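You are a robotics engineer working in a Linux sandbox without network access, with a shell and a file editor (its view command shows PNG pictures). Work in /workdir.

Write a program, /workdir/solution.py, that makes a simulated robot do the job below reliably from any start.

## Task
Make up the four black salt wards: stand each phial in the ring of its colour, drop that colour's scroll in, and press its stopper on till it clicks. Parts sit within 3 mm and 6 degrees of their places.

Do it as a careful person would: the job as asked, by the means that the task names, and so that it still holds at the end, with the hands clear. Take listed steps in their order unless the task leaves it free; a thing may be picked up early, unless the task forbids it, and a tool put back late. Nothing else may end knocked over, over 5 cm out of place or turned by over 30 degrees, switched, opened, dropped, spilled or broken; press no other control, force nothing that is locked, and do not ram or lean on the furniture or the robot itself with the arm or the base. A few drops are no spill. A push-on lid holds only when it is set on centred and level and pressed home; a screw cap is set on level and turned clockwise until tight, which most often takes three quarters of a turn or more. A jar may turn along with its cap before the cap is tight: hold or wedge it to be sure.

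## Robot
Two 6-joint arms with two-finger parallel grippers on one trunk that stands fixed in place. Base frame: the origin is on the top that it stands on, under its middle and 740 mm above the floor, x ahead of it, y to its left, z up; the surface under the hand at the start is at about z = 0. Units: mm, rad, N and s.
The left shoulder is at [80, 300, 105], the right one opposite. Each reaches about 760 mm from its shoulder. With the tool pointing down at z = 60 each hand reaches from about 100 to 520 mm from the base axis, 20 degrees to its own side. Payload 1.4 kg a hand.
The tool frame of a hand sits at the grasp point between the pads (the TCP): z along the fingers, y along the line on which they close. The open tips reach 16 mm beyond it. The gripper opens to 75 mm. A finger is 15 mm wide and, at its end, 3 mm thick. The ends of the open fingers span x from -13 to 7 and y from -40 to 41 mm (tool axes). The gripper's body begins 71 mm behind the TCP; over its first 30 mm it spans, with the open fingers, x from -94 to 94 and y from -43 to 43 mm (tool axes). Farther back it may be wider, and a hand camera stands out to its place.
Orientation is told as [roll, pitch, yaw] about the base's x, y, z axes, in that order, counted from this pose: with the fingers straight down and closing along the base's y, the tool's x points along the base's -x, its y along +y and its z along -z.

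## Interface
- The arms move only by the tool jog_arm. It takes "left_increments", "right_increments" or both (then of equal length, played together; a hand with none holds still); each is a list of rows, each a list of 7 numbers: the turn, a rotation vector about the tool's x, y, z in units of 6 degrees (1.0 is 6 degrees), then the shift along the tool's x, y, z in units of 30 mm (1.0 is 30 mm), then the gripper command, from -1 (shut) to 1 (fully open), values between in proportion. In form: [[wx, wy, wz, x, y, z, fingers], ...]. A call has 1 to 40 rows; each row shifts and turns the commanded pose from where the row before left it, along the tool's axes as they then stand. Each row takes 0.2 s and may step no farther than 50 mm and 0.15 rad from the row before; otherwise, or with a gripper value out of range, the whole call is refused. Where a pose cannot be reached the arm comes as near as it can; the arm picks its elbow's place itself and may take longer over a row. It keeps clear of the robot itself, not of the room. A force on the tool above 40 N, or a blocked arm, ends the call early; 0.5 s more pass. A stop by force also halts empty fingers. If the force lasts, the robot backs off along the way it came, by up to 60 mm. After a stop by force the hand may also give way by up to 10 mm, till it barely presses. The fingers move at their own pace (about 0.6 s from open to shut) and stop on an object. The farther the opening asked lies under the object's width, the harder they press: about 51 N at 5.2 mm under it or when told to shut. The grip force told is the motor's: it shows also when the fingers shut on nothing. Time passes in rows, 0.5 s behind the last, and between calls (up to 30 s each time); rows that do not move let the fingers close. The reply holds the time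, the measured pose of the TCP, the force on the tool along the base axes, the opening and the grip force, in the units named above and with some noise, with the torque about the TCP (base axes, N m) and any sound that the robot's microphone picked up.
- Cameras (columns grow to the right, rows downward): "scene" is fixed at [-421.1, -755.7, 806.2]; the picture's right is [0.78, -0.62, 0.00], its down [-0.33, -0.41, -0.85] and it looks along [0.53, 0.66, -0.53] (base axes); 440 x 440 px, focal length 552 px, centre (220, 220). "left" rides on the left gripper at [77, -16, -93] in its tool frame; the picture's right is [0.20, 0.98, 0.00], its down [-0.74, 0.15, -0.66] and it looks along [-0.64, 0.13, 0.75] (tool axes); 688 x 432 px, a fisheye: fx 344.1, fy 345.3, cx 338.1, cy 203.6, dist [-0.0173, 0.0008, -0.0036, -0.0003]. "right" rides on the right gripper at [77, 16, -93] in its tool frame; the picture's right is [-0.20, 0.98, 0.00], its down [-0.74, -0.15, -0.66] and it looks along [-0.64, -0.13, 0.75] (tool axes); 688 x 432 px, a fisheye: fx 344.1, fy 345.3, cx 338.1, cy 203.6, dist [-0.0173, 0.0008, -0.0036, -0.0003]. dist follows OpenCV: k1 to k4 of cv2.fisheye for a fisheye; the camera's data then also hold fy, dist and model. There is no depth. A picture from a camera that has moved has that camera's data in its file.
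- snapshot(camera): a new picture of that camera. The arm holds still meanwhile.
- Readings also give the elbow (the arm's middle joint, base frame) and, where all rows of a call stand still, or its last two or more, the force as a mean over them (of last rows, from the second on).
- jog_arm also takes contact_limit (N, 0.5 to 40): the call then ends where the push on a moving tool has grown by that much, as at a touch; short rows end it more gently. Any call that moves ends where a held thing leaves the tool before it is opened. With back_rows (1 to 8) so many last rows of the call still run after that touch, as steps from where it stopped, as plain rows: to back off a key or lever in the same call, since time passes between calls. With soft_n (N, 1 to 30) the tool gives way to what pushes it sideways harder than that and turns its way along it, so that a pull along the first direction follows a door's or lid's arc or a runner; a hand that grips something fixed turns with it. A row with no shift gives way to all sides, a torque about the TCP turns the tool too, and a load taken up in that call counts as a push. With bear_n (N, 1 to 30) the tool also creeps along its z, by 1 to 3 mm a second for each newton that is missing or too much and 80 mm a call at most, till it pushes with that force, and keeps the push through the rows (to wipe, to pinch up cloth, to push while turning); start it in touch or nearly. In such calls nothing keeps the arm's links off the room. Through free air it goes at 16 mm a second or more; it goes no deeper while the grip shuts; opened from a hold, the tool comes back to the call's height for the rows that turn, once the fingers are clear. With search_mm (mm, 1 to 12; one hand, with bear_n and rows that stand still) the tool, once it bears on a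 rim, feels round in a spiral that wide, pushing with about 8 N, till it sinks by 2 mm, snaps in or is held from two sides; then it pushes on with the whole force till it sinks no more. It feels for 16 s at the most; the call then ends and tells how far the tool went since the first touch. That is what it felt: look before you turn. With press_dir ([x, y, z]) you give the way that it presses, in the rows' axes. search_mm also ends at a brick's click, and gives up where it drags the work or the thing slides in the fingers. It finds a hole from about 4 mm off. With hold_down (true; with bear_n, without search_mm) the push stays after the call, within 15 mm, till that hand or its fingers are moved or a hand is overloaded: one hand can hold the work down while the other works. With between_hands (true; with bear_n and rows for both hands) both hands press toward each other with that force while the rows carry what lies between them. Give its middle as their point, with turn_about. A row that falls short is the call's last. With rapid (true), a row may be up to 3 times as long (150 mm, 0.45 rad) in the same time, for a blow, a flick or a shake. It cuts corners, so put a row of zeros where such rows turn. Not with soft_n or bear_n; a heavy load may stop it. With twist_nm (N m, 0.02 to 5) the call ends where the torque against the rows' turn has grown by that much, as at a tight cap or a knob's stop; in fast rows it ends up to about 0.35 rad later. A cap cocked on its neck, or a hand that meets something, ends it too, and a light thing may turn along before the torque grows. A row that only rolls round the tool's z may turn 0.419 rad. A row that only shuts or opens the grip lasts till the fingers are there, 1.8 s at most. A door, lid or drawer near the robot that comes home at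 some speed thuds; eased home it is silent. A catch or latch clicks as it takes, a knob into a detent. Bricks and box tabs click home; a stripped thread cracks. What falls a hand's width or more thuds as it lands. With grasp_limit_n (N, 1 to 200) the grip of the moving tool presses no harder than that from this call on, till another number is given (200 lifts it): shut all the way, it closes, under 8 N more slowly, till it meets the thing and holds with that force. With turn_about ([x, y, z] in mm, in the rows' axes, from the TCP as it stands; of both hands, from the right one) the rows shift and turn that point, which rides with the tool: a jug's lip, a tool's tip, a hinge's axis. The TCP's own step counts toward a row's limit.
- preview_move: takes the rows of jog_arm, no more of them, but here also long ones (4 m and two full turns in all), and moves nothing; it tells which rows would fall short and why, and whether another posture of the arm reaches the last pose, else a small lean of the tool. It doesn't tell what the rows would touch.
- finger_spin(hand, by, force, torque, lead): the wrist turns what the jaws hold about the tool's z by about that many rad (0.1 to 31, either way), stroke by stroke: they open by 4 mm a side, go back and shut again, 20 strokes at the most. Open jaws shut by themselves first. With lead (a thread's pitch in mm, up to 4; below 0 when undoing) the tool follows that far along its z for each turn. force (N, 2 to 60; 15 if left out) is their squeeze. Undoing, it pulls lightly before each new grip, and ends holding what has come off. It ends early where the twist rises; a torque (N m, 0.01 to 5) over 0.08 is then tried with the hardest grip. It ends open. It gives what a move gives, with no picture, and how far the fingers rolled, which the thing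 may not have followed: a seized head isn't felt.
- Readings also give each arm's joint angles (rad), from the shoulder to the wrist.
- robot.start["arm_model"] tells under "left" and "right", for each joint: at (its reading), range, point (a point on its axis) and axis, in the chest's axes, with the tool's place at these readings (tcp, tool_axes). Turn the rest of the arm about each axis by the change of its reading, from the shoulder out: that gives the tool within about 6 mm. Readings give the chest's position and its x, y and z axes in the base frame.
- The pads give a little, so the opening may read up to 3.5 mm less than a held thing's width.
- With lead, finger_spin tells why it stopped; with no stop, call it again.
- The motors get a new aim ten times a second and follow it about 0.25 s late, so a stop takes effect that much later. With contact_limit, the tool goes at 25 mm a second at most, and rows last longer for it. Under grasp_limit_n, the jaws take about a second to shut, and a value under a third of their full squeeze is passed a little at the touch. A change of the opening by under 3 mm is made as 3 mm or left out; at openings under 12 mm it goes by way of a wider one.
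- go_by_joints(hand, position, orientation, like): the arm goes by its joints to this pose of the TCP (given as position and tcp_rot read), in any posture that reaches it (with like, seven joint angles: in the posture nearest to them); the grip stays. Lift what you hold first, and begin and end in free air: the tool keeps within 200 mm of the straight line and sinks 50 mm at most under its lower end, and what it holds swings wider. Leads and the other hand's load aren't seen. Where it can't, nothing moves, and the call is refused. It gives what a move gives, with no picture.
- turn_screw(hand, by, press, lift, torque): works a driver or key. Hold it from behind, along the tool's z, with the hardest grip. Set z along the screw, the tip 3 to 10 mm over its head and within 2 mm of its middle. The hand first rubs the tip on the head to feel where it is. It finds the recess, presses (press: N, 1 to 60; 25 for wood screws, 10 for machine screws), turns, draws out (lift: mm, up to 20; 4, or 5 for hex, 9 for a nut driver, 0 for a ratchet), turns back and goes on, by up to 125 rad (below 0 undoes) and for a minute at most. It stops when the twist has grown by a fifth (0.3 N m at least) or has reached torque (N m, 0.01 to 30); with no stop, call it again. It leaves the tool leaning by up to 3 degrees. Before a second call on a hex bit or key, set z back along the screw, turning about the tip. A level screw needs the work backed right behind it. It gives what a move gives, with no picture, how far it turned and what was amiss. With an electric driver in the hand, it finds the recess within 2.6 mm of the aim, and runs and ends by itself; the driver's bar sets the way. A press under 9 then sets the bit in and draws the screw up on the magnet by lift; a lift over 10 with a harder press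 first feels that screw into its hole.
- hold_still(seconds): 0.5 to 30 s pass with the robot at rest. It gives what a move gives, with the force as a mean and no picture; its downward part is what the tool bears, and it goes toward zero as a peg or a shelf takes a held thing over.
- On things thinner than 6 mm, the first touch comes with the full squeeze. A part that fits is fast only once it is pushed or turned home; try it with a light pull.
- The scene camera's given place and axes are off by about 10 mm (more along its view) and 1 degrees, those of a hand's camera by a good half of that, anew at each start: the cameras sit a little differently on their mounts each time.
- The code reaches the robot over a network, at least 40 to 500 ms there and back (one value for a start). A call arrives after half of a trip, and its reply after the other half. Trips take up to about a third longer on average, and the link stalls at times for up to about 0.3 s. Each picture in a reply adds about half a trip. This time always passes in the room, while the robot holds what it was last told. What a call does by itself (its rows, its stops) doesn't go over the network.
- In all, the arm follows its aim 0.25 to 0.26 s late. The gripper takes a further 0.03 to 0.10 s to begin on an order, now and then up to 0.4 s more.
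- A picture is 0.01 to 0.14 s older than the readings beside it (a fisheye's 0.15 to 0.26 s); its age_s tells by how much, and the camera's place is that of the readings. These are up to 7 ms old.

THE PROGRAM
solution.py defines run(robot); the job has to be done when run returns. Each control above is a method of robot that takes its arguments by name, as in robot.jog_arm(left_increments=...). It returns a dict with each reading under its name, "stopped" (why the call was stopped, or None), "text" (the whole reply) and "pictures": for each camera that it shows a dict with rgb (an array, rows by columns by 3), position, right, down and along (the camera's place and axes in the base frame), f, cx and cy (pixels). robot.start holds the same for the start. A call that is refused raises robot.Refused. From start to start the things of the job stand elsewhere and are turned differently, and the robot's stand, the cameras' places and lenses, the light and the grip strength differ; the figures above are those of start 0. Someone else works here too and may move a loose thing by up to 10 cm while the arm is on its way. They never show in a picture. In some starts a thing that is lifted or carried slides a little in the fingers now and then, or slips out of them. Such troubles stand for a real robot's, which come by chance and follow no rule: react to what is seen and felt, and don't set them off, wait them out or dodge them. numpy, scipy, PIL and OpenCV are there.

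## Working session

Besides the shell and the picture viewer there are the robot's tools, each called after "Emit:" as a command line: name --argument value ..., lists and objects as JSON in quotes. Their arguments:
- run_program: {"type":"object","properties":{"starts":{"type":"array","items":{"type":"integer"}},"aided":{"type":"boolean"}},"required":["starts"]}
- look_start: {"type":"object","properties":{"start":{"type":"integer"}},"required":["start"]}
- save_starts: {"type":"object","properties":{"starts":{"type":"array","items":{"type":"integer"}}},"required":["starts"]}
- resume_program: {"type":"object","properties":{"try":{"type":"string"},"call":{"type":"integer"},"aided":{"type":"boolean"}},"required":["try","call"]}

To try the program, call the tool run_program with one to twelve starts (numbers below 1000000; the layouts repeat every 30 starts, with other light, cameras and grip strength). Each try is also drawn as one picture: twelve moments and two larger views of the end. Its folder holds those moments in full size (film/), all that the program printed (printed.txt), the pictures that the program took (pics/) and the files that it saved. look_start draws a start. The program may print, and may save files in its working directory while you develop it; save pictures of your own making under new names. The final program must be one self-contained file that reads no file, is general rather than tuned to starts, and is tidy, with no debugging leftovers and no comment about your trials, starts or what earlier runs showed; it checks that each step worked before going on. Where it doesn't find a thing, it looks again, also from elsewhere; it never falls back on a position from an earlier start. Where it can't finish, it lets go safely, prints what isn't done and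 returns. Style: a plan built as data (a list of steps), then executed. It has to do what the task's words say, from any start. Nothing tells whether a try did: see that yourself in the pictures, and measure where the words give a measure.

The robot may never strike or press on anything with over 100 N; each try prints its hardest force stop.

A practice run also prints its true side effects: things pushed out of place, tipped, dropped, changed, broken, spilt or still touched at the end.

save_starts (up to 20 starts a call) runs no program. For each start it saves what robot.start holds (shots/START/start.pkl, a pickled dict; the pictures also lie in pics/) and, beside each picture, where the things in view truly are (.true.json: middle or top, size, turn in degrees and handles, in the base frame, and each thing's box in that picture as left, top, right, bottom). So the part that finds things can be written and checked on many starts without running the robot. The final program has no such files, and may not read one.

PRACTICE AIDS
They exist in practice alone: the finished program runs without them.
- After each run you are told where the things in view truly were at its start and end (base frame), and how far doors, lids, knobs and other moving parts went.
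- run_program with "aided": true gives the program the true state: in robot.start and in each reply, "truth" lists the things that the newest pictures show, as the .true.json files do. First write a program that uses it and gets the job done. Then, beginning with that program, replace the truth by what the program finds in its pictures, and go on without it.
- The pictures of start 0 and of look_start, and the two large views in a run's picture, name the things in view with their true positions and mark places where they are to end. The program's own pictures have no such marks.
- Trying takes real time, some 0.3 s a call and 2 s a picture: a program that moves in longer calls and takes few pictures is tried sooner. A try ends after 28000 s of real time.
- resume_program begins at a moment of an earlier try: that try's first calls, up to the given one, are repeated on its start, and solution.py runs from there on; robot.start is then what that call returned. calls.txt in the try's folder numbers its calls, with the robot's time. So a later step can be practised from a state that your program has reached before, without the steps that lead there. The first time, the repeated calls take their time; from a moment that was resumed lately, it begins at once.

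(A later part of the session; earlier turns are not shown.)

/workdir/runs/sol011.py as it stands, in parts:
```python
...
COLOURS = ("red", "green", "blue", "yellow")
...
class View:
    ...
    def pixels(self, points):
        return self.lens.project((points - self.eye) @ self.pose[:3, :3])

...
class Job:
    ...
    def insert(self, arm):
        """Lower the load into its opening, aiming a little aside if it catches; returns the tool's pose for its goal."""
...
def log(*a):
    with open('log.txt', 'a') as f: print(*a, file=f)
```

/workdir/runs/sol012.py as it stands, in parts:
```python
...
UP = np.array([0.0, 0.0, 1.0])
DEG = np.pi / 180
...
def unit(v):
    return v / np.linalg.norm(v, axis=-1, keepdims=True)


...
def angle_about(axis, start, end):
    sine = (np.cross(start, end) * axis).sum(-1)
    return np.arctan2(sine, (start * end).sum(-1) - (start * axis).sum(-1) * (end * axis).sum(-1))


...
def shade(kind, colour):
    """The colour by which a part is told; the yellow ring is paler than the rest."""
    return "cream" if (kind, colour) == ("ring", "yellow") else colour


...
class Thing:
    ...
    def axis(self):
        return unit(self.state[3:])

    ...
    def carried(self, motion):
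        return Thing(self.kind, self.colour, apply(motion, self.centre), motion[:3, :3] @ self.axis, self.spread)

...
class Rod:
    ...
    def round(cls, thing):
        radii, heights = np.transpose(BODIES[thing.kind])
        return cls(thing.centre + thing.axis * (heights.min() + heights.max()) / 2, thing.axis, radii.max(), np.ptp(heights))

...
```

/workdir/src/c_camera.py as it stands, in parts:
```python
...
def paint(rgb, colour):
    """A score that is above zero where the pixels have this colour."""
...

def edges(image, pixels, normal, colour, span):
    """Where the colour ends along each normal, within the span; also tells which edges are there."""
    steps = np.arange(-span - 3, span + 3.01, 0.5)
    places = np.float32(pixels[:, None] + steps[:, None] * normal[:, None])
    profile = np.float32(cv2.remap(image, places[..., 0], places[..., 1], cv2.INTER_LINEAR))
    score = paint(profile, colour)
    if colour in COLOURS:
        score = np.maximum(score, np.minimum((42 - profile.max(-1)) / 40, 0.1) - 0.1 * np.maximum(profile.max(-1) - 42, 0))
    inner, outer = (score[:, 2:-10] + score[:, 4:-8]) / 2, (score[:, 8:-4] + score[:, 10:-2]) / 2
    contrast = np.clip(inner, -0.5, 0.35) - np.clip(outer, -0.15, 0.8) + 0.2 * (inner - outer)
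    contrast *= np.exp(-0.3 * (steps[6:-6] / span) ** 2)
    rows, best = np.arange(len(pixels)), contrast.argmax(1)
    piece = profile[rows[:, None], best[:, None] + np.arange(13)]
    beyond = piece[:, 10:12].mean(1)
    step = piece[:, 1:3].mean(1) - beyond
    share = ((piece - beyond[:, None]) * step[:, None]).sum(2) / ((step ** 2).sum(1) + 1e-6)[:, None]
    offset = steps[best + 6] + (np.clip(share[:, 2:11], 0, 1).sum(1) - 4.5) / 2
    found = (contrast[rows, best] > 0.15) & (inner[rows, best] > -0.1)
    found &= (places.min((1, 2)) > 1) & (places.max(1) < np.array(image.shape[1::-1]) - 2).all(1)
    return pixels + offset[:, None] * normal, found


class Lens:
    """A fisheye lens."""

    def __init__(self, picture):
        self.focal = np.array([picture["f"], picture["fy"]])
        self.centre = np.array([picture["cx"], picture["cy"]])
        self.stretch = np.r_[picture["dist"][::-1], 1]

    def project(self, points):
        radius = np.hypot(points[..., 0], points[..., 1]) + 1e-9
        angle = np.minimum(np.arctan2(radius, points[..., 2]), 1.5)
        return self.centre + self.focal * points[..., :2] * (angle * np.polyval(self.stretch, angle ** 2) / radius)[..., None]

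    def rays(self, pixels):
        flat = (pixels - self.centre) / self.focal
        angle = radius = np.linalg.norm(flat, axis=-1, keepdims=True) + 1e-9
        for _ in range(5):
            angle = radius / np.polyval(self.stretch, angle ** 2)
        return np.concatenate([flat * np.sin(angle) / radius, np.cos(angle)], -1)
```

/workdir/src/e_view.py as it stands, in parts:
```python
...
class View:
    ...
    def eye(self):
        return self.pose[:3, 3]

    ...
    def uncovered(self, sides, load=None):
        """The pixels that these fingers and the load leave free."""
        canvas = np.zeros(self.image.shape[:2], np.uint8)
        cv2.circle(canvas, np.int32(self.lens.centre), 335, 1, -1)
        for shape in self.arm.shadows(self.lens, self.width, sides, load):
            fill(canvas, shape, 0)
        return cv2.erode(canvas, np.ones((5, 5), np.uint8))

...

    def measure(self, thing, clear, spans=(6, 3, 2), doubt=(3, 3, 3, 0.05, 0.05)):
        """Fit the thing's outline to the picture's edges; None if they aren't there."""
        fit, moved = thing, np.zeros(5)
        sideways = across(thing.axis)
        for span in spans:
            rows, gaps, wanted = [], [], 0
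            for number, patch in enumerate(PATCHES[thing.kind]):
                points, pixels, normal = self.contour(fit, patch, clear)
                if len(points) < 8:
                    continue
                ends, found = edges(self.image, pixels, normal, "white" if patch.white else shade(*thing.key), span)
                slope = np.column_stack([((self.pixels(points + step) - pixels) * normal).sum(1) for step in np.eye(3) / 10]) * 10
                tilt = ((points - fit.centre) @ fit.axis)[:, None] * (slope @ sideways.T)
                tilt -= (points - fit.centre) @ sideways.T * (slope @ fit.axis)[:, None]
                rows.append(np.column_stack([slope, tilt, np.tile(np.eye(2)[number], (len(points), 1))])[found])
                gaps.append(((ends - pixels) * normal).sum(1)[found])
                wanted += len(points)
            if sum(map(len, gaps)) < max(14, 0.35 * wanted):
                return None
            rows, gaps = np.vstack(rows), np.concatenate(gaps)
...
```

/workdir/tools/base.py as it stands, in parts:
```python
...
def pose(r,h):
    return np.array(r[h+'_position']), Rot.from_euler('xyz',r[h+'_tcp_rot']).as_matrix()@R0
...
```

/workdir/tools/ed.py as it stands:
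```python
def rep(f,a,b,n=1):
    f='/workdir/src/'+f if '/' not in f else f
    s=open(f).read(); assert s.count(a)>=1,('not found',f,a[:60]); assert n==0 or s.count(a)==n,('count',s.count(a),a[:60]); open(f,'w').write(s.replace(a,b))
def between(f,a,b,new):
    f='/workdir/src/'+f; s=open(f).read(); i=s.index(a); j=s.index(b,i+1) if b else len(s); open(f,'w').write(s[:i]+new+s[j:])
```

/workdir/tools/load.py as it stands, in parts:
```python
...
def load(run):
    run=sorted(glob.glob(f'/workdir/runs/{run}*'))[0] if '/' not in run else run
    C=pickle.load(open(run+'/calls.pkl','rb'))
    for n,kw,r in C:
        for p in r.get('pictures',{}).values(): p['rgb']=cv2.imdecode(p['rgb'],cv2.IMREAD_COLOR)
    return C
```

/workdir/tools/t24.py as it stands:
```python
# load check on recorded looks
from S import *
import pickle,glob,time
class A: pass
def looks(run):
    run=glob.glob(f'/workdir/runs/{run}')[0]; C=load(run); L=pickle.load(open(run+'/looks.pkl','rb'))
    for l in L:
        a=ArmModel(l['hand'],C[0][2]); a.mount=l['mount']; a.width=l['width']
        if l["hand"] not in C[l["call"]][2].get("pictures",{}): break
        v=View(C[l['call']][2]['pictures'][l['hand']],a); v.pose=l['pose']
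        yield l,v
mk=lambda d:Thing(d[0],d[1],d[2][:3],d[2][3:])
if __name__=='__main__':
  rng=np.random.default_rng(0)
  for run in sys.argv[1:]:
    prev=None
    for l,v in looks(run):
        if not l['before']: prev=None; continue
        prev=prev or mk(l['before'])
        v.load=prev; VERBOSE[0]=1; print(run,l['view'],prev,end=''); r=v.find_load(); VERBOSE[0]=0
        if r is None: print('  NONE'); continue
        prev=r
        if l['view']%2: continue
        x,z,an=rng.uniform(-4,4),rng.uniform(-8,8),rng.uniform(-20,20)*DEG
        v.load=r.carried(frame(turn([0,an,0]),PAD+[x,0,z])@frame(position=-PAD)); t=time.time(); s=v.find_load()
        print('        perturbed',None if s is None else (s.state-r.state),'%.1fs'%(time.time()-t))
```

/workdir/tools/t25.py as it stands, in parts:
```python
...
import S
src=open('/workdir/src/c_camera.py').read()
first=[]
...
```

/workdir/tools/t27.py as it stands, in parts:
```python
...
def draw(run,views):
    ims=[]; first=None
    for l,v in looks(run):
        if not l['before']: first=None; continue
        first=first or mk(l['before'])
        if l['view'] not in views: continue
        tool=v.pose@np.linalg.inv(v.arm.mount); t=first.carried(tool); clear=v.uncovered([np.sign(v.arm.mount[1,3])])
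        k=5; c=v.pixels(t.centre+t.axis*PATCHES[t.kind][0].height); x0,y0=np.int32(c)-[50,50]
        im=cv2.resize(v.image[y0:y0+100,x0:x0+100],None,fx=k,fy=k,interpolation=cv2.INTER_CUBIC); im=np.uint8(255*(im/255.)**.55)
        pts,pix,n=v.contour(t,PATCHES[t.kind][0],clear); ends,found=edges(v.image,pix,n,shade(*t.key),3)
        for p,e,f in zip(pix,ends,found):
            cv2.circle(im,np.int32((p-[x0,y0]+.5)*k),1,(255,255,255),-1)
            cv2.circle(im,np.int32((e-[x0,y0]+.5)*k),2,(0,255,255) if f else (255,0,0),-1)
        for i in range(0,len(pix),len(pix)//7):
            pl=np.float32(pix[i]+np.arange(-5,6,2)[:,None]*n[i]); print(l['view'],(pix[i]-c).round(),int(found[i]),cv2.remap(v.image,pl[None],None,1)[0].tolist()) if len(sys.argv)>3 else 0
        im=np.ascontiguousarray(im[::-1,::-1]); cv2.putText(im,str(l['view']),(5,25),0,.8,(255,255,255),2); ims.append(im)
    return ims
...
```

View /workdir/v/a.png

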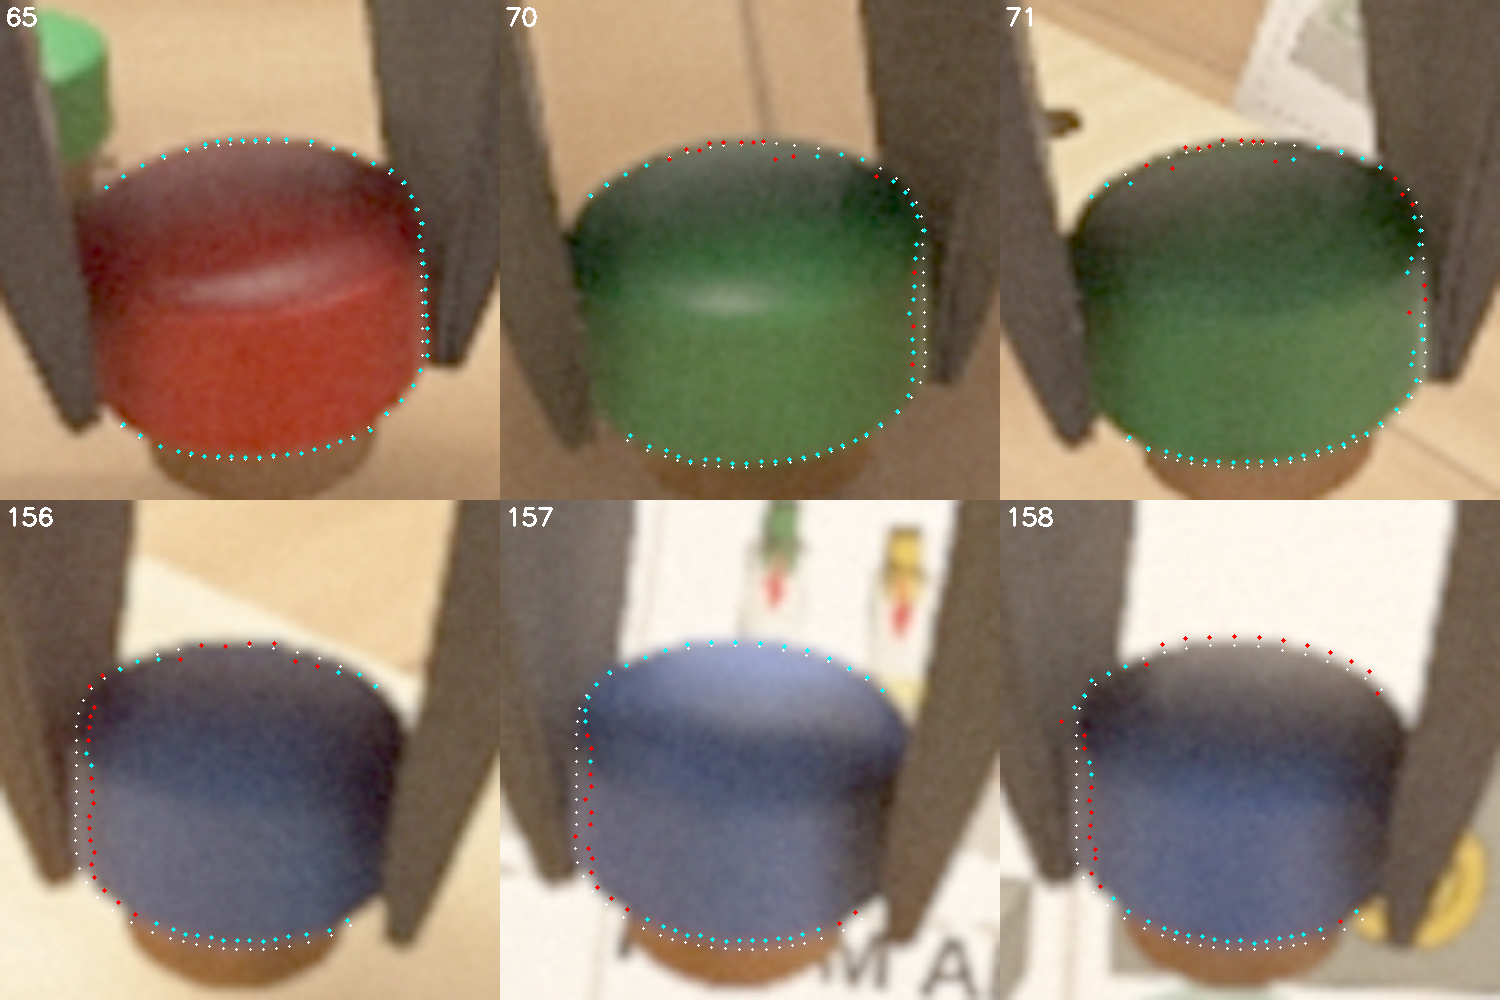

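```bash
cd /workdir && cp -r src runs/src_ctx5 && (OMP_NUM_THREADS=1 python3 tools/post.py 011_start2 runs/sol011.py & OMP_NUM_THREADS=1 python3 tools/post.py 011_start20 runs/sol011.py; wait) ; cat tools/S.py; python3 - <<'E'
import sys; sys.path.insert(0,'tools')
from ed import *
between('c_camera.py','def edges(','class Lens','''def edges(image, pixels, normal, colour, span):
    """Where the colour ends along each normal, within the span, or with no colour where anything changes.

    Also tells which edges are there.
    """
    steps = np.arange(-span - 3, span + 3.01, 0.5)
    places = np.float32(pixels[:, None] + steps[:, None] * normal[:, None])
    profile = np.float32(cv2.remap(image, places[..., 0], places[..., 1], cv2.INTER_LINEAR))
    score = paint(profile, colour) if colour else np.log(profile + 12)
    if colour in COLOURS:
        score = np.maximum(score, np.minimum((42 - profile.max(-1)) / 40, 0.1) - 0.1 * np.maximum(profile.max(-1) - 42, 0))
    inner, outer = (score[:, 2:-10] + score[:, 4:-8]) / 2, (score[:, 8:-4] + score[:, 10:-2]) / 2
    if colour:
        contrast = np.clip(inner, -0.5, 0.35) - np.clip(outer, -0.15, 0.8) + 0.2 * (inner - outer)
    else:
        contrast = 0.3 * np.linalg.norm(inner - outer, axis=-1) ** 0.5
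    contrast *= np.exp(-0.3 * (steps[6:-6] / span) ** 2)
    rows, best = np.arange(len(pixels)), contrast.argmax(1)
    piece = profile[rows[:, None], best[:, None] + np.arange(13)]
    beyond = piece[:, 10:12].mean(1)
    step = piece[:, 1:3].mean(1) - beyond
    share = ((piece - beyond[:, None]) * step[:, None]).sum(2) / ((step ** 2).sum(1) + 1e-6)[:, None]
    offset = steps[best + 6] + (np.clip(share[:, 2:11], 0, 1).sum(1) - 4.5) / 2
    found = (contrast[rows, best] > 0.15) & (not colour or inner[rows, best] > -0.1)
    found &= (places.min((1, 2)) > 1) & (places.max(1) < np.array(image.shape[1::-1]) - 2).all(1)
    return pixels + offset[:, None] * normal, found


''')
E
sed -i 's/ends,found=edges(v.image,pix,n,shade(\*t.key),3)/ends,found=edges(v.image,pix,n,None,3)/' tools/t27.py; cd tools; rm -f ../v/a.png; python3 t27.py 012_start3 65,70,71,156,157,158
```

```text
ended at 267 326
ended at 337 411
# from S import *  -> everything in src/
import glob as _g,sys as _s,sys
_s.path.insert(0,'/workdir/tools')
VERBOSE=[0]
def log(*a):
    if VERBOSE[0]: print(*a)
for _f in sorted(_g.glob('/workdir/src/[a-y]_*.py')): exec(compile(open(_f).read(),_f,'exec'))
from load import load
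from sheet import sheet
from truth import truth
np.set_printoptions(precision=2,suppress=True,linewidth=200)
RUNS=['007_start%d'%s for s in (94,95,101,102,103,107,108,116)]
```

View /workdir/v/a.png

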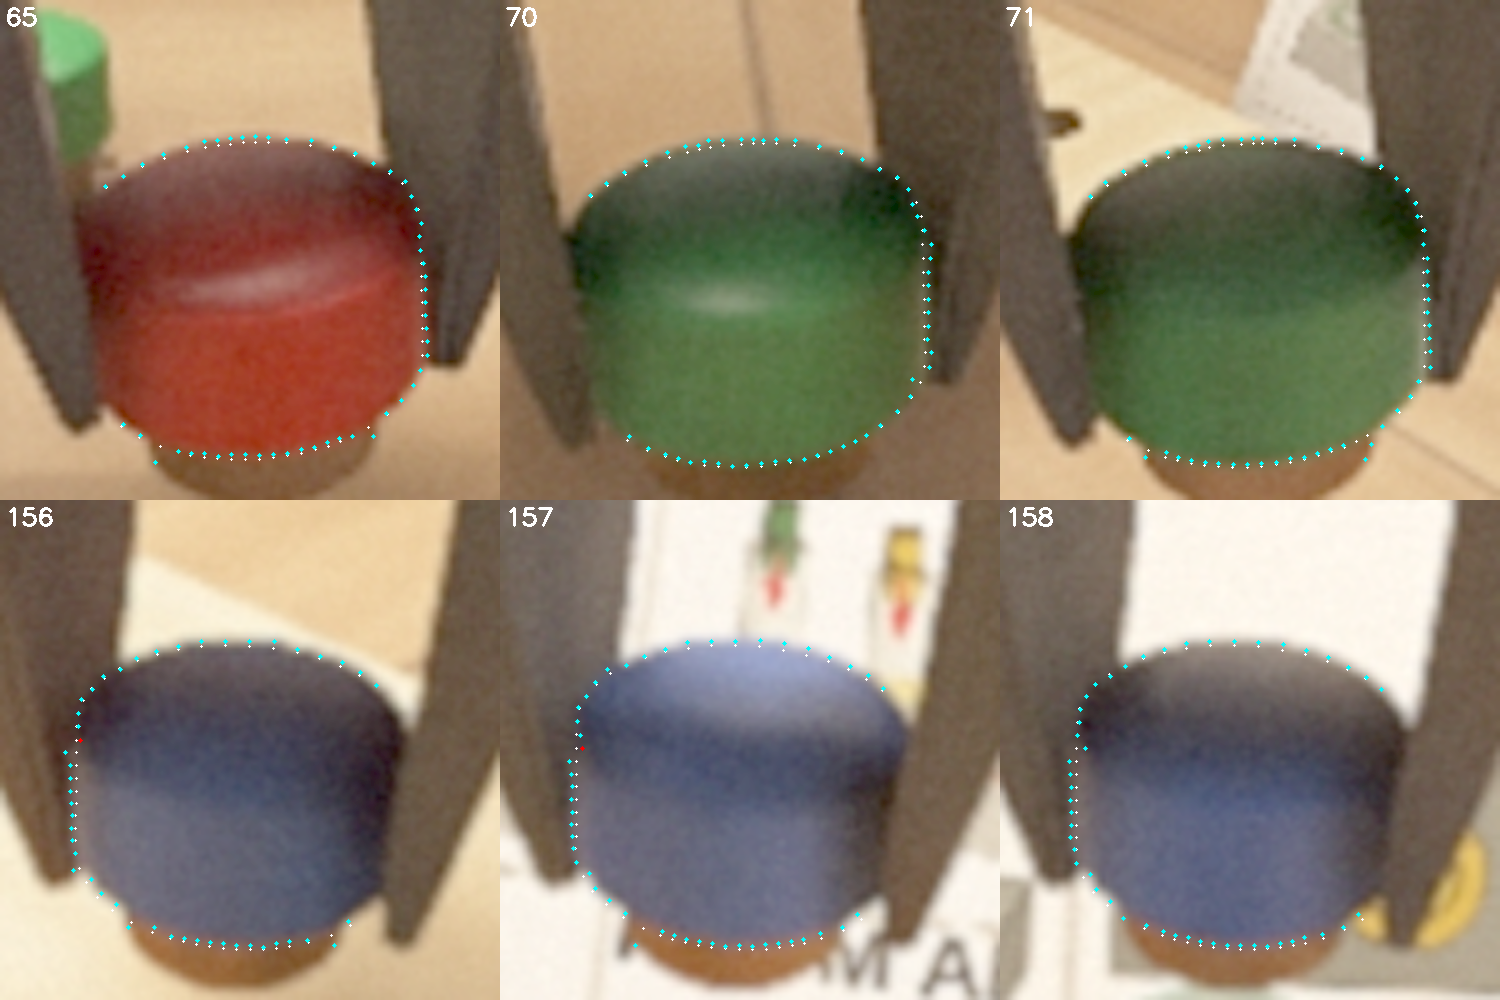

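```bash
cd /workdir && python3 - <<'E'
import sys; sys.path.insert(0,'tools')
from ed import *
rep('e_view.py','def measure(self, thing, clear, spans=(6, 3, 2), doubt=(3, 3, 3, 0.05, 0.05)):','def measure(self, thing, clear, spans=(6, 3, 2), doubt=(3, 3, 3, 0.05, 0.05), any_edge=False):')
rep('e_view.py','''                ends, found = edges(self.image, pixels, normal, "white" if patch.white else shade(*thing.key), span)
''','''                colour = "white" if patch.white else shade(*thing.key)
                ends, found = edges(self.image, pixels, normal, None if any_edge else colour, span)
''')
E
cat > tools/t28.py <<'E'
from t24 import *
def fit(v,guess,shift,tilt,any_edge):
    mount=v.arm.mount; tool=v.pose@np.linalg.inv(mount); clear=v.uncovered([np.sign(mount[1,3])])
    s=v.measure(guess.carried(tool),clear,(3,2,2),(2,2,2,.05,.05),any_edge)
    if not s: return 'none'
    spread=np.array([shift,.4,shift,tilt,.01,tilt]); W=s.weight@np.kron(np.eye(2),mount[:3,:3].T)
    gap=s.weight@(s.state-guess.carried(np.linalg.inv(mount)).state); step=np.linalg.solve(W.T@W+np.diag(spread**-2),W.T@gap)
    return 'q%.2f [%5.1f %5.1f %5.1f] %5.1f deg mis %.1f'%(s.quality,*step[:3],angle_about(np.array([0,1,0]),guess.axis,unit(guess.axis+step[3:]))/DEG,np.linalg.norm(np.r_[W@step-gap,step/spread]))
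for run in sys.argv[1:]:
    first=None
    for l,v in looks(run):
        if not l['before']: first=None; continue
        first=first or mk(l['before'])
        print(run[4:],l['view'],l['hand'][0],'%-14s'%first,fit(v,first,3,.03,True),'|',fit(v,first,3,.03,False),'|',(l['load'][2]-first.state)[[0,2,3]].round(2) if l['load'] else None)
E
cd tools; python3 t28.py 012_start3 012_start20 | cut -c1-150
```

```text
start3 24 l red phial      q0.96 [  1.0  -0.0  -0.4]  -0.9 deg mis 0.8 | q0.98 [  1.0  -0.1  -0.4]  -0.8 deg mis 0.8 | [ 0.95 -0.36  0.01]
start3 25 l red phial      q0.76 [  1.0  -0.0  -0.4]  -0.8 deg mis 0.9 | q0.73 [  0.9  -0.0  -0.2]  -0.6 deg mis 0.8 | [ 0.95 -0.26  0.01]
start3 26 l red phial      q0.71 [  0.6   0.1   0.7]   0.0 deg mis 1.2 | q0.70 [  0.9   0.1  -0.0]  -0.5 deg mis 0.7 | [ 0.95 -0.22  0.01]
start3 29 l green phial    q0.96 [  0.5   0.2  -0.2]  -0.2 deg mis 0.8 | q0.95 [  0.3   0.2  -0.1]  -0.2 deg mis 0.7 | [ 0.3  -0.07  0.  ]
start3 30 l green phial    q0.83 [  0.5   0.1  -0.2]  -0.2 deg mis 0.7 | q0.90 [  0.4   0.2  -0.1]  -0.0 deg mis 0.8 | [ 0.39 -0.14  0.  ]
start3 31 l green phial    q0.80 [  0.5   0.1  -0.3]  -0.3 deg mis 0.7 | q0.77 [  0.4   0.1  -0.2]  -0.3 deg mis 0.7 | [ 0.36 -0.22  0.  ]
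start3 34 l blue phial     q0.98 [  0.2   0.3  -0.4]  -0.7 deg mis 1.7 | q0.91 [  0.1   0.3  -0.3]  -0.7 deg mis 1.6 | [ 0.05 -0.27  0.01]
start3 35 l blue phial     q0.73 [ -0.2   0.5   1.0]   0.6 deg mis 1.5 | q0.62 [ -0.0   0.4   0.2]  -0.2 deg mis 1.5 | [-0.02  0.08  0.01]
start3 36 l blue phial     q0.83 [ -0.2   0.5   0.7]  -0.0 deg mis 1.5 | q0.80 [ -0.0   0.4   0.1]  -0.4 deg mis 1.4 | [-0.08  0.12  0.01]
start3 39 l yellow phial   q0.98 [  0.3   0.2  -0.3]  -0.2 deg mis 0.6 | q0.98 [  0.4   0.0  -0.4]  -0.2 deg mis 0.3 | [ 0.36 -0.35  0.  ]
start3 40 l yellow phial   q0.87 [ -0.2   0.4   1.2]   0.9 deg mis 1.3 | q0.86 [  0.4   0.2  -0.3]  -0.2 deg mis 0.7 | [ 0.36 -0.29  0.  ]
start3 41 l yellow phial   q0.74 [  0.5   0.2  -0.5]  -0.1 deg mis 0.8 | q0.73 [  0.4   0.2  -0.5]  -0.2 deg mis 0.8 | [ 0.4  -0.46  0.  ]
start3 44 l red scroll     q0.97 [  0.3   0.1  -1.2]  -0.3 deg mis 0.6 | q0.86 [  0.1   0.3  -0.5]  -0.5 deg mis 0.8 | [-0.13 -0.14  0.  ]
start3 45 l red scroll     q0.88 [ -0.2   0.2  -0.7]   0.3 deg mis 0.9 | q0.81 [ -0.1   0.4  -0.6]  -0.6 deg mis 1.6 | [-0.3  -0.24  0.  ]
start3 46 l red scroll     q0.90 [  0.1   0.2  -1.0]  -0.4 deg mis 1.0 | q0.69 [  0.1   0.2  -1.1]   0.0 deg mis 0.7 | [-0.2  -0.59 -0.  ]
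start3 49 r green scroll   q0.95 [ -0.1   0.0  -1.3]   0.6 deg mis 0.7 | q0.67 [  0.4  -0.2  -1.8]  -1.6 deg mis 2.4 | [-0.28 -0.89  0.  ]
start3 50 r green scroll   q0.89 [  0.0  -0.0  -1.3]  -0.5 deg mis 0.8 | q0.69 [  0.1  -0.2  -1.4]  -0.9 deg mis 1.5 | [-0.24 -1.01  0.  ]
start3 51 r green scroll   q0.90 [  0.2   0.0  -1.6]  -0.5 deg mis 1.0 | q0.77 [ -0.3  -0.0  -1.0]   1.0 deg mis 0.9 | [-0.15 -1.14 -0.  ]
start3 54 l blue scroll    q0.96 [ -0.1   0.2  -1.0]  -0.5 deg mis 1.2 | q0.51 [ -0.5   0.6  -0.3]  -0.3 deg mis 1.7 | [-0.58 -0.26  0.  ]
start3 55 l blue scroll    q0.97 [  0.0   0.2  -1.0]  -0.2 deg mis 1.1 | q0.63 [  0.1   0.6  -1.0]  -2.5 deg mis 3.0 | [-0.57 -0.07  0.02]
start3 56 l blue scroll    q0.85 [ -0.4   0.2  -0.6]  -0.5 deg mis 1.2 | q0.68 [ -0.8   0.3  -0.1]  -0.2 deg mis 1.0 | [-0.87  0.13  0.01]
start3 60 r yellow scroll  q0.91 [  0.5  -0.1  -1.2]   0.0 deg mis 1.2 | q0.84 [  0.4  -0.1  -0.9]   0.0 deg mis 1.0 | [ 0.21 -0.61 -0.  ]
start3 61 r yellow scroll  q0.96 [  0.2  -0.1  -0.8]   0.2 deg mis 0.8 | q0.89 [  0.2  -0.1  -0.7]   0.1 deg mis 0.9 | [ 0.18 -0.68 -0.  ]
start3 62 r yellow scroll  q0.91 [  0.2  -0.1  -0.8]   0.0 deg mis 1.1 | q0.88 [  0.2  -0.1  -0.6]  -0.1 deg mis 1.0 | [ 0.21 -0.66 -0.  ]
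start3 65 r red stopper    q0.96 [ -0.1  -0.1  -0.4]  -0.2 deg mis 1.1 | q0.96 [ -0.1  -0.2  -0.1]  -0.6 deg mis 0.8 | [-0.03 -0.22  0.  ]
start3 66 r red stopper    q0.90 [  0.1  -0.1  -0.4]   0.6 deg mis 0.9 | q0.92 [  0.2  -0.1  -0.5]   0.9 deg mis 0.9 | [-0.07 -0.09 -0.01]
start3 67 r red stopper    q0.87 [  0.2  -0.0  -0.5]   0.9 deg mis 0.9 | q0.90 [  0.3  -0.1  -0.5]   1.2 deg mis 1.2 | [-0.   -0.09 -0.01]
start3 70 r green stopper  q0.89 [  0.3  -0.2  -0.9]  -0.2 deg mis 0.7 | q0.62 [ -1.8  -0.1   2.2]  -1.5 deg mis 3.6 | [-0.88  1.12  0.  ]
start3 71 r green stopper  q0.80 [  0.2  -0.1  -0.7]  -0.1 deg mis 0.3 | q0.57 [ -0.6  -0.1   0.4]   0.1 deg mis 0.4 | [-3.8   6.74 -0.08]
start3 72 r green stopper  q0.89 [  0.4  -0.1  -1.0]  -0.0 deg mis 0.9 | q0.58 [ -0.4  -0.0   0.2]   0.3 deg mis 0.6 | [-4.37  8.06 -0.1 ]
start3 156 l blue stopper   q0.77 [ -0.1   0.1  -0.4]   0.4 deg mis 0.6 | none | [-9.71 17.13 -0.35]
start3 157 l blue stopper   q0.88 [ -0.2   0.1  -0.4]  -0.1 deg mis 0.5 | q0.70 [ -1.7   0.2   1.4]  -0.4 deg mis 1.3 | [-1.78  1.49 -0.  ]
start3 158 l blue stopper   q0.76 [ -0.5   0.2   0.0]  -0.3 deg mis 1.2 | none | [-5.94 12.09 -0.23]
start3 212 r yellow stopper q0.94 [  0.0   0.0  -0.9]   0.6 deg mis 0.9 | q0.73 [ -0.2  -0.1  -0.1]   1.0 deg mis 0.9 | [-0.32 -0.04 -0.01]
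start3 213 r yellow stopper q0.85 [  0.1  -0.1  -1.1]   0.4 deg mis 1.3 | q0.62 [ -0.1  -0.2  -0.5]   1.1 deg mis 0.9 | [-0.3  -0.18 -0.01]
start3 214 r yellow stopper q0.91 [  0.1  -0.1  -0.9]   0.8 deg mis 0.8 | q0.69 [ -0.1  -0.1  -0.4]   0.9 deg mis 0.7 | [-0.23 -0.22 -0.01]
start20 24 l red phial      none | none | [12.49 30.5   0.02]
start20 25 l red phial      none | none | [12.33 31.17  0.01]
start20 26 l red phial      none | none | [12.25 31.45  0.01]
start20 29 l green phial    q0.96 [  0.2   0.2  -0.4]  -0.1 deg mis 1.3 | q0.96 [  0.2   0.2  -0.4]  -0.1 deg mis 1.3 | [ 0.15 -0.38  0.  ]
start20 30 l green phial    q0.62 [ -0.1   0.4   0.8]   0.8 deg mis 1.3 | q0.60 [  0.4   0.1  -1.3]  -0.8 deg mis 1.6 | [ 0.38 -1.19  0.01]
start20 31 l green phial    q0.73 [  0.2   0.2  -0.4]   0.0 deg mis 1.2 | q0.71 [  0.2   0.2  -0.4]   0.0 deg mis 1.2 | [ 0.19 -0.45  0.  ]
start20 34 l blue phial     q0.96 [ -0.7  -0.3  -0.2]  -0.0 deg mis 1.1 | q0.97 [ -0.7  -0.3  -0.2]   0.0 deg mis 1.2 | [-0.7 -0.2  0. ]
start20 35 l blue phial     q0.73 [ -0.7  -0.3  -0.3]  -0.1 deg mis 1.2 | q0.75 [ -0.7  -0.3  -0.4]  -0.2 deg mis 1.1 | [-0.67 -0.34  0.  ]
start20 36 l blue phial     q0.77 [ -1.0  -0.2   1.0]   1.1 deg mis 1.6 | q0.71 [ -0.5  -0.3  -0.8]  -0.5 deg mis 1.2 | [-0.58 -0.63  0.01]
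start20 39 l yellow phial   q0.85 [ -0.5   0.0  -0.3]  -0.0 deg mis 0.3 | q0.81 [ -0.3  -0.0  -0.6]  -0.3 deg mis 0.5 | [-0.36 -0.56  0.  ]
start20 40 l yellow phial   q0.81 [ -0.6   0.2   0.8]   1.2 deg mis 1.0 | q0.77 [ -0.1  -0.1  -1.4]  -0.9 deg mis 1.0 | [-0.09 -1.4   0.01]
start20 41 l yellow phial   q0.75 [ -0.5   0.0  -0.4]  -0.5 deg mis 0.7 | q0.74 [ -0.5   0.0  -0.4]  -0.7 deg mis 0.9 | [-0.44 -0.44  0.01]
start20 44 l red scroll     q0.96 [ -0.2  -0.1  -0.9]   0.5 deg mis 0.9 | q0.86 [ -0.2  -0.1  -0.8]   0.1 deg mis 0.7 | [-0.29 -0.6  -0.  ]
start20 45 l red scroll     q0.95 [  0.3  -0.2   0.1]  -0.2 deg mis 0.9 | q0.88 [  0.2  -0.1   0.3]  -0.3 deg mis 0.8 | [0.27 0.18 0.  ]
start20 46 l red scroll     q0.94 [  0.4  -0.2  -0.0]  -0.3 deg mis 0.9 | q0.88 [  0.4  -0.1  -0.0]  -0.3 deg mis 0.8 | [0.34 0.03 0.  ]
start20 49 l green scroll   q0.91 [  0.1  -0.1  -1.2]   0.0 deg mis 0.7 | q0.82 [ -0.0  -0.1  -1.1]   0.4 deg mis 0.8 | [-0.12 -0.9  -0.  ]
start20 50 l green scroll   q0.96 [ -0.1  -0.2  -1.0]   0.1 deg mis 0.7 | q0.78 [  0.0  -0.1  -1.2]   0.1 deg mis 0.7 | [-0.05 -1.07 -0.  ]
start20 51 l green scroll   q0.84 [  0.1  -0.2  -1.3]  -0.1 deg mis 0.7 | q0.73 [  0.2  -0.1  -1.3]  -0.4 deg mis 0.9 | [ 0.02 -1.09 -0.  ]
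start20 54 r blue scroll    q0.84 [  0.5  -0.0  -1.9]  -0.4 deg mis 1.0 | q0.69 [  0.4  -0.1  -1.8]  -0.3 deg mis 1.6 | [ 0.   -1.15 -0.  ]
start20 55 r blue scroll    q0.84 [  0.3  -0.0  -1.7]  -0.0 deg mis 0.7 | q0.78 [  0.3  -0.0  -1.6]  -0.4 deg mis 0.7 | [ 0.12 -1.29 -0.  ]
start20 56 r blue scroll    q0.87 [  0.4  -0.0  -1.8]  -0.0 deg mis 0.8 | q0.74 [  0.4  -0.0  -1.6]  -0.4 deg mis 0.8 | [ 0.17 -1.32 -0.  ]
start20 59 l yellow scroll  q0.96 [ -0.5  -0.0  -1.3]  -0.1 deg mis 1.5 | q0.92 [ -0.6  -0.0  -1.1]   0.3 deg mis 1.4 | [-0.67 -1.06 -0.  ]
start20 60 l yellow scroll  q0.96 [ -0.4  -0.0  -1.3]  -0.3 deg mis 1.2 | q0.89 [ -0.6  -0.0  -1.2]   0.0 deg mis 1.0 | [-0.58 -1.13 -0.  ]
start20 61 l yellow scroll  q0.99 [ -0.5   0.0  -1.2]  -0.3 deg mis 1.5 | q0.90 [ -0.6   0.0  -1.0]  -0.1 deg mis 1.4 | [-0.55 -1.11  0.  ]
start20 64 r red stopper    q0.76 [  0.1  -0.2  -0.8]   0.6 deg mis 0.7 | q0.85 [  0.6  -0.2  -1.2]   1.5 deg mis 1.2 | [ 0.12 -0.5  -0.01]
start20 65 r red stopper    q0.77 [ -0.3  -0.2  -0.1]  -0.4 deg mis 1.3 | q0.86 [  0.0  -0.3  -0.3]   0.0 deg mis 1.0 | [ 0.01 -0.34 -0.01]
start20 66 r red stopper    q0.81 [ -0.2  -0.2  -0.3]  -0.5 deg mis 0.7 | q0.88 [ -0.2  -0.3  -0.1]  -0.7 deg mis 0.9 | [-0.12 -0.23  0.  ]
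start20 69 l green stopper  q0.83 [  0.8   0.0  -1.0]   0.1 deg mis 0.5 | q0.63 [  0.4  -0.1  -0.4]  -0.2 deg mis 1.0 | [ 0.33 -0.23  0.  ]
start20 70 l green stopper  q0.88 [  1.2  -0.1  -1.3]   1.9 deg mis 1.9 | q0.58 [  1.2  -0.1  -1.5]   2.2 deg mis 1.8 | [ 0.67 -0.68 -0.01]
start20 71 l green stopper  q0.87 [  1.0  -0.0  -1.2]   1.2 deg mis 1.6 | q0.56 [  1.3  -0.1  -1.6]   2.1 deg mis 1.8 | [ 0.96 -1.15 -0.02]
start20 74 r yellow stopper q0.86 [  0.5  -0.1  -1.3]   0.9 deg mis 1.5 | q0.63 [  0.2  -0.2  -0.5]   0.8 deg mis 1.3 | [ 0.03 -0.26 -0.01]
start20 75 r yellow stopper q0.82 [  1.0   0.0  -2.0]   1.6 deg mis 1.4 | q0.62 [ -0.4  -0.0  -0.2]  -1.1 deg mis 2.1 | [-0.21 -0.29  0.  ]
start20 76 r yellow stopper q0.90 [  1.0  -0.0  -2.0]   1.6 deg mis 1.4 | q0.64 [ -0.1  -0.2  -0.3]   0.3 deg mis 0.8 | [-0.26 -0.25  0.01]
```

```bash
cd /workdir/tools; python3 t28.py 012_start2 011_start2 011_start3 011_start20 009_start2 009_start20 009_start3 | cut -c1-150 | awk '{ if ($0 ~ /none/) {print; next}; split($0,a,"[][]"); split(a[2],b," "); if (b[1]^2+(b[3]+0.7)^2>2.2) print }'; cat > t29.py <<'E'
# truth of the held thing in the tool frame
from t24 import *
for run in sys.argv[1:]:
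    R=glob.glob(f'/workdir/runs/{run}')[0]; C=load(R); first=None
    for l,v in looks(run):
        if not l['before']: first=None; continue
        first=first or mk(l['before']); T=[t for t in C[l['call']][2].get('truth',[]) if t['name']==str(first)]
        tool=v.pose@np.linalg.inv(v.arm.mount); w=first.carried(tool)
        if T:
            d=np.array(T[0].get('middle',T[0].get('top')))-w.centre
            if np.linalg.norm(d+[2,0,0]+(first.kind=='stopper')*2.5*UP)>4.5: print(run,l['view'],first,d.round(1),{k:x for k,x in T[0].items() if 'tilt' in k},'est tilt %.0f'%(np.arccos(w.axis[2])/DEG))
E
python3 t29.py 012_start2 012_start20 012_start3 011_start2 011_start3 011_start20 009_start2 009_start20 009_start3 | cut -c1-150 | head -40
```

```text
start2 25 l red phial      q0.91 [  0.3   0.3   1.3]  -0.1 deg mis 0.9 | q0.67 [  0.6   0.1   0.3]  -1.2 deg mis 1.1 | [0.62 0.22 0.02]
start2 35 l blue phial     q0.69 [ -0.5   0.0   0.7]   0.3 deg mis 0.6 | q0.54 [ -0.3  -0.1   0.0]  -1.7 deg mis 1.3 | [-0.36  0.12  0.02]
start2 36 l blue phial     q0.75 [ -0.5   0.0   0.9]   0.4 deg mis 0.7 | q0.62 [ -0.2  -0.1  -0.2]  -0.7 deg mis 0.6 | [-0.13 -0.23  0.01]
start2 39 l yellow phial   q0.93 [ -0.5   0.5   1.4]   1.2 deg mis 1.9 | q0.82 [ -0.1   0.3   0.3]   0.1 deg mis 1.6 | [-0.1   0.24 -0.  ]
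start2 40 l yellow phial   q0.77 [ -0.5   0.5   1.2]   1.0 deg mis 1.8 | q0.65 [  0.1   0.3  -0.1]  -0.3 deg mis 1.9 | [ 0.01 -0.04  0.  ]
start2 41 l yellow phial   q0.69 [ -0.3   0.5   1.0]   1.1 deg mis 1.9 | q0.66 [  0.0   0.4  -0.0]  -0.3 deg mis 2.1 | [ 0.01 -0.03  0.  ]
start2 56 l blue scroll    q0.73 [ -1.3   0.1   2.5]   1.4 deg mis 2.2 | q0.62 [ -0.6  -0.1   0.9]  -2.1 deg mis 1.8 | [-0.81  1.16  0.01]
start2 57 l blue scroll    q0.84 [ -1.1   0.1   1.7]  -1.4 deg mis 1.4 | q0.71 [ -0.2  -0.2  -0.0]  -2.6 deg mis 2.5 | [-0.59  0.46  0.02]
start2 60 l blue scroll    q0.79 [ -1.4   0.3   2.7]   0.8 deg mis 1.8 | q0.63 [  0.3  -0.2  -0.5]  -2.7 deg mis 2.3 | [ 0.2  -0.41  0.04]
start2 25 l red phial      q0.84 [ -0.2   0.2   0.9]  -0.2 deg mis 0.6 | q0.75 [  0.1   0.1   0.0]  -0.9 deg mis 0.7 | [ 0.14 -0.01  0.02]
start2 36 l blue phial     q0.76 [ -0.2   0.2   1.5]   0.5 deg mis 0.8 | q0.62 [  0.2  -0.0   0.3]  -0.7 deg mis 0.6 | [0.12 0.3  0.01]
start2 39 l yellow phial   q0.93 [ -0.6   0.1   1.3]   1.1 deg mis 1.2 | q0.77 [ -0.2  -0.2   0.1]  -0.2 deg mis 0.6 | [-0.16  0.08  0.  ]
start2 40 l yellow phial   q0.73 [ -0.5   0.0   1.1]   0.9 deg mis 1.0 | q0.64 [ -0.1  -0.1  -0.1]  -0.4 deg mis 0.4 | [-0.07 -0.07  0.01]
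start2 41 l yellow phial   q0.74 [ -0.3   0.1   0.8]   0.9 deg mis 0.9 | q0.70 [  0.0  -0.1  -0.2]  -0.4 deg mis 0.3 | [ 0.03 -0.18  0.01]
start2 49 r green scroll   q0.94 [  1.0   0.1  -2.7]   0.7 deg mis 1.2 | q0.80 [  0.7   0.1  -2.4]   1.1 deg mis 1.2 | [-0.16 -0.33  0.  ]
start2 50 r green scroll   q0.83 [  0.9   0.1  -2.6]   0.5 deg mis 1.3 | q0.74 [  0.9   0.1  -2.6]   1.0 deg mis 1.3 | [-0.11 -0.34  0.  ]
start2 51 r green scroll   q0.84 [  0.8   0.1  -2.7]   0.8 deg mis 1.3 | q0.81 [  0.8   0.1  -2.6]   0.7 deg mis 1.1 | [-0.16 -0.17  0.  ]
start2 55 l blue scroll    q0.52 [ -0.4  -0.0   0.9]  -0.6 deg mis 0.6 | none | [-0.79  0.1   0.  ]
start2 56 l blue scroll    q0.61 [  0.4  -0.2  -0.3]   0.2 deg mis 1.1 | none | [-2.73 -2.88  0.05]
start2 57 l blue scroll    q0.56 [ -0.8  -0.0   0.5]  -0.2 deg mis 0.6 | none | [-2.75 -2.93  0.05]
start2 59 l blue scroll    q0.54 [ -0.3  -0.1  -0.2]  -0.6 deg mis 0.6 | none | [-2.64 -2.97  0.06]
start2 60 l blue scroll    q0.56 [  1.2  -0.2   0.2]  -0.1 deg mis 0.6 | none | [-2.59 -2.9   0.06]
start2 61 l blue scroll    q0.47 [  0.4  -0.2  -0.9]  -0.7 deg mis 0.9 | none | [-2.85 -2.66  0.06]
start2 76 l red stopper    none | none | [-3.58 -0.77 -0.63]
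start2 76 l red stopper    q0.46 [ -1.0   0.5   2.0]   1.7 deg mis 2.3 | none | [-3.58 -0.77 -0.63]
start2 77 l red stopper    none | none | [-13.78   0.37  -0.62]
start3 35 l blue phial     q0.73 [ -0.5   0.5   1.3]   0.7 deg mis 1.5 | q0.63 [ -0.0   0.3   0.0]  -0.3 deg mis 1.2 | [-0.05 -0.07  0.01]
start3 36 l blue phial     q0.80 [ -0.4   0.5   1.1]   0.2 deg mis 1.4 | q0.73 [ -0.1   0.3   0.1]  -0.3 deg mis 1.1 | [-0.07  0.04  0.01]
start3 40 l yellow phial   q0.83 [ -0.3   0.5   1.3]   0.9 deg mis 1.6 | q0.80 [  0.3   0.3  -0.3]  -0.1 deg mis 1.2 | [ 0.37 -0.42  0.  ]
start3 44 l red scroll     q0.97 [  0.7   0.1  -2.3]   0.6 deg mis 0.9 | q0.86 [  0.6   0.2  -1.9]   0.3 deg mis 0.9 | [ 0.25 -1.3  -0.01]
start3 46 l red scroll     q0.99 [  0.6   0.1  -2.2]   0.4 deg mis 0.9 | q0.79 [  0.6   0.1  -2.2]   0.5 deg mis 0.9 | [ 0.1  -1.26 -0.  ]
start3 68 l blue scroll    q0.92 [  1.3  -0.4  -2.8]  -0.3 deg mis 1.9 | q0.60 [  0.2  -0.2  -1.6]   1.6 deg mis 2.1 | [-0.36  0.6   0.  ]
start3 80 r yellow scroll  q0.90 [ -1.4   0.1  -0.0]  -0.5 deg mis 0.9 | q0.91 [ -1.5   0.0   0.2]  -0.6 deg mis 0.9 | [-1.45  0.17  0.01]
start3 81 r yellow scroll  q0.91 [ -1.6   0.1   0.2]  -0.4 deg mis 0.9 | q0.93 [ -1.5   0.1   0.3]  -0.5 deg mis 1.1 | [-1.4   0.09  0.01]
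start3 92 r red stopper    none | none | [-8.32  3.24 -0.6 ]
start3 93 r red stopper    none | none | [-17.32  12.24  -0.6 ]
start3 94 r red stopper    none | none | [-17.32  12.24  -0.6 ]
start3 98 r red stopper    none | none | [-11.29  10.12   0.12]
start3 99 r red stopper    none | none | [ 1.46 -1.45  0.02]
start3 109 r red stopper    q0.48 [  0.3   0.0  -1.2]  -6.3 deg mis 5.2 | none | [-1.82  2.41 -0.02]
start3 110 r red stopper    q0.45 [  0.9   0.0  -1.8]  -5.3 deg mis 5.0 | none | [-1.82  2.41 -0.02]
start3 114 r red stopper    none | none | [-4.24  3.38  0.02]
start3 115 r red stopper    none | none | [-3.24  1.38  0.02]
start3 124 r red stopper    q0.53 [  0.5  -1.5   1.6]   6.3 deg mis 8.0 | q0.48 [  0.4  -2.3   1.8]   6.0 deg mis 9.1 | [ 1.35  2.35 -0.06]
start3 137 r green stopper  q0.50 [  1.2   0.1  -3.7]   1.4 deg mis 7.7 | none | [-11.23  -0.58  -0.2 ]
start3 138 r green stopper  q0.59 [  0.3  -0.1  -2.5]  -0.6 deg mis 7.8 | none | [-9.82  6.11 -0.52]
start3 139 r green stopper  q0.53 [ -0.4  -0.1  -1.7]  -1.3 deg mis 7.9 | none | [-10.41   6.77  -0.52]
start20 30 l green phial    q0.68 [ -0.1   0.3   0.8]   0.6 deg mis 1.0 | q0.61 [  0.5   0.1  -1.2]  -0.8 deg mis 1.3 | [ 0.41 -1.06  0.01]
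start20 35 l blue phial     q0.53 [  1.5  -0.4  -1.0]  -1.8 deg mis 2.1 | q0.76 [  0.4  -0.2   2.0]  -0.7 deg mis 0.9 | [0.38 1.99 0.01]
start20 36 l blue phial     q0.77 [  0.7  -0.2   1.1]  -1.2 deg mis 1.0 | q0.79 [  0.4  -0.1   2.2]  -0.4 deg mis 0.9 | [0.4  2.2  0.01]
start20 71 r red stopper    none | none | [-2.51  1.55 -0.62]
start20 72 r red stopper    none | none | [-2.66  1.7  -0.62]
start20 96 r green stopper  q0.71 [  2.3   0.0  -2.2]   1.6 deg mis 6.0 | q0.64 [  1.3   0.3  -1.3]  -0.2 deg mis 3.0 | [ 0.85 -0.62  0.  ]
start20 97 r green stopper  q0.80 [  2.1   0.0  -1.8]   2.1 deg mis 5.0 | q0.59 [  1.3   0.4  -1.5]  -0.2 deg mis 2.4 | [ 1.07 -1.05  0.  ]
start20 98 r green stopper  q0.76 [  2.1  -0.1  -1.8]   2.0 deg mis 4.0 | q0.61 [  1.5   0.3  -1.5]   0.9 deg mis 1.7 | [ 1.33 -1.35 -0.  ]
start20 99 r green stopper  q0.53 [  2.1  -0.2  -3.9]  -4.9 deg mis 6.9 | none | [ 1.34 -2.6  -0.48]
start20 100 r green stopper  none | none | [12.2   7.88 -0.05]
start20 101 r green stopper  none | none | [27.25 17.18 -0.3 ]
start2 35 l blue phial     q0.81 [ -0.5   0.1   0.9]   0.4 deg mis 0.6 | q0.74 [ -0.1  -0.1  -0.2]  -0.7 deg mis 0.5 | [-0.08 -0.27  0.01]
start2 36 l blue phial     q0.85 [ -0.6   0.2   1.2]   0.7 deg mis 0.8 | q0.69 [ -0.2  -0.0  -0.1]  -0.6 deg mis 0.4 | [-0.17 -0.14  0.01]
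start2 39 l yellow phial   q0.96 [ -1.1   0.4   1.4]   1.1 deg mis 1.4 | q0.76 [ -0.4   0.1  -0.2]  -0.4 deg mis 1.1 | [-0.48 -0.14  0.01]
start2 40 l yellow phial   q0.69 [ -0.8   0.4   1.0]   1.0 deg mis 1.3 | q0.66 [ -0.6   0.2   0.0]  -0.5 deg mis 1.5 | [-0.81  0.24  0.03]
start2 41 l yellow phial   q0.77 [ -0.9   0.3   1.1]   1.1 deg mis 1.2 | q0.73 [ -0.5   0.2  -0.1]  -0.3 deg mis 1.2 | [-0.5  -0.14  0.01]
start20 35 l blue phial     q0.84 [ -0.3  -0.1   1.0]   1.3 deg mis 1.3 | q0.80 [ -0.1  -0.2  -0.3]   0.1 deg mis 0.8 | [-0.06 -0.25 -0.  ]
start20 36 l blue phial     q0.81 [ -0.3  -0.1   1.1]   1.2 deg mis 1.4 | q0.79 [ -0.1  -0.2  -0.2]  -0.0 deg mis 0.9 | [-0.1  -0.22  0.  ]Traceback (most recent call last):
  File "/workdir/tools/t29.py", line 10, in <module>
    d=np.array(T[0].get('middle',T[0].get('top')))-w.centre
      ~~~~~~~~~~~~~~~~~~~~~~~~~~~~~~~~~~~~~~~~~~~~^~~~~~~~~
TypeError: unsupported operand type(s) for -: 'NoneType' and 'float'
```

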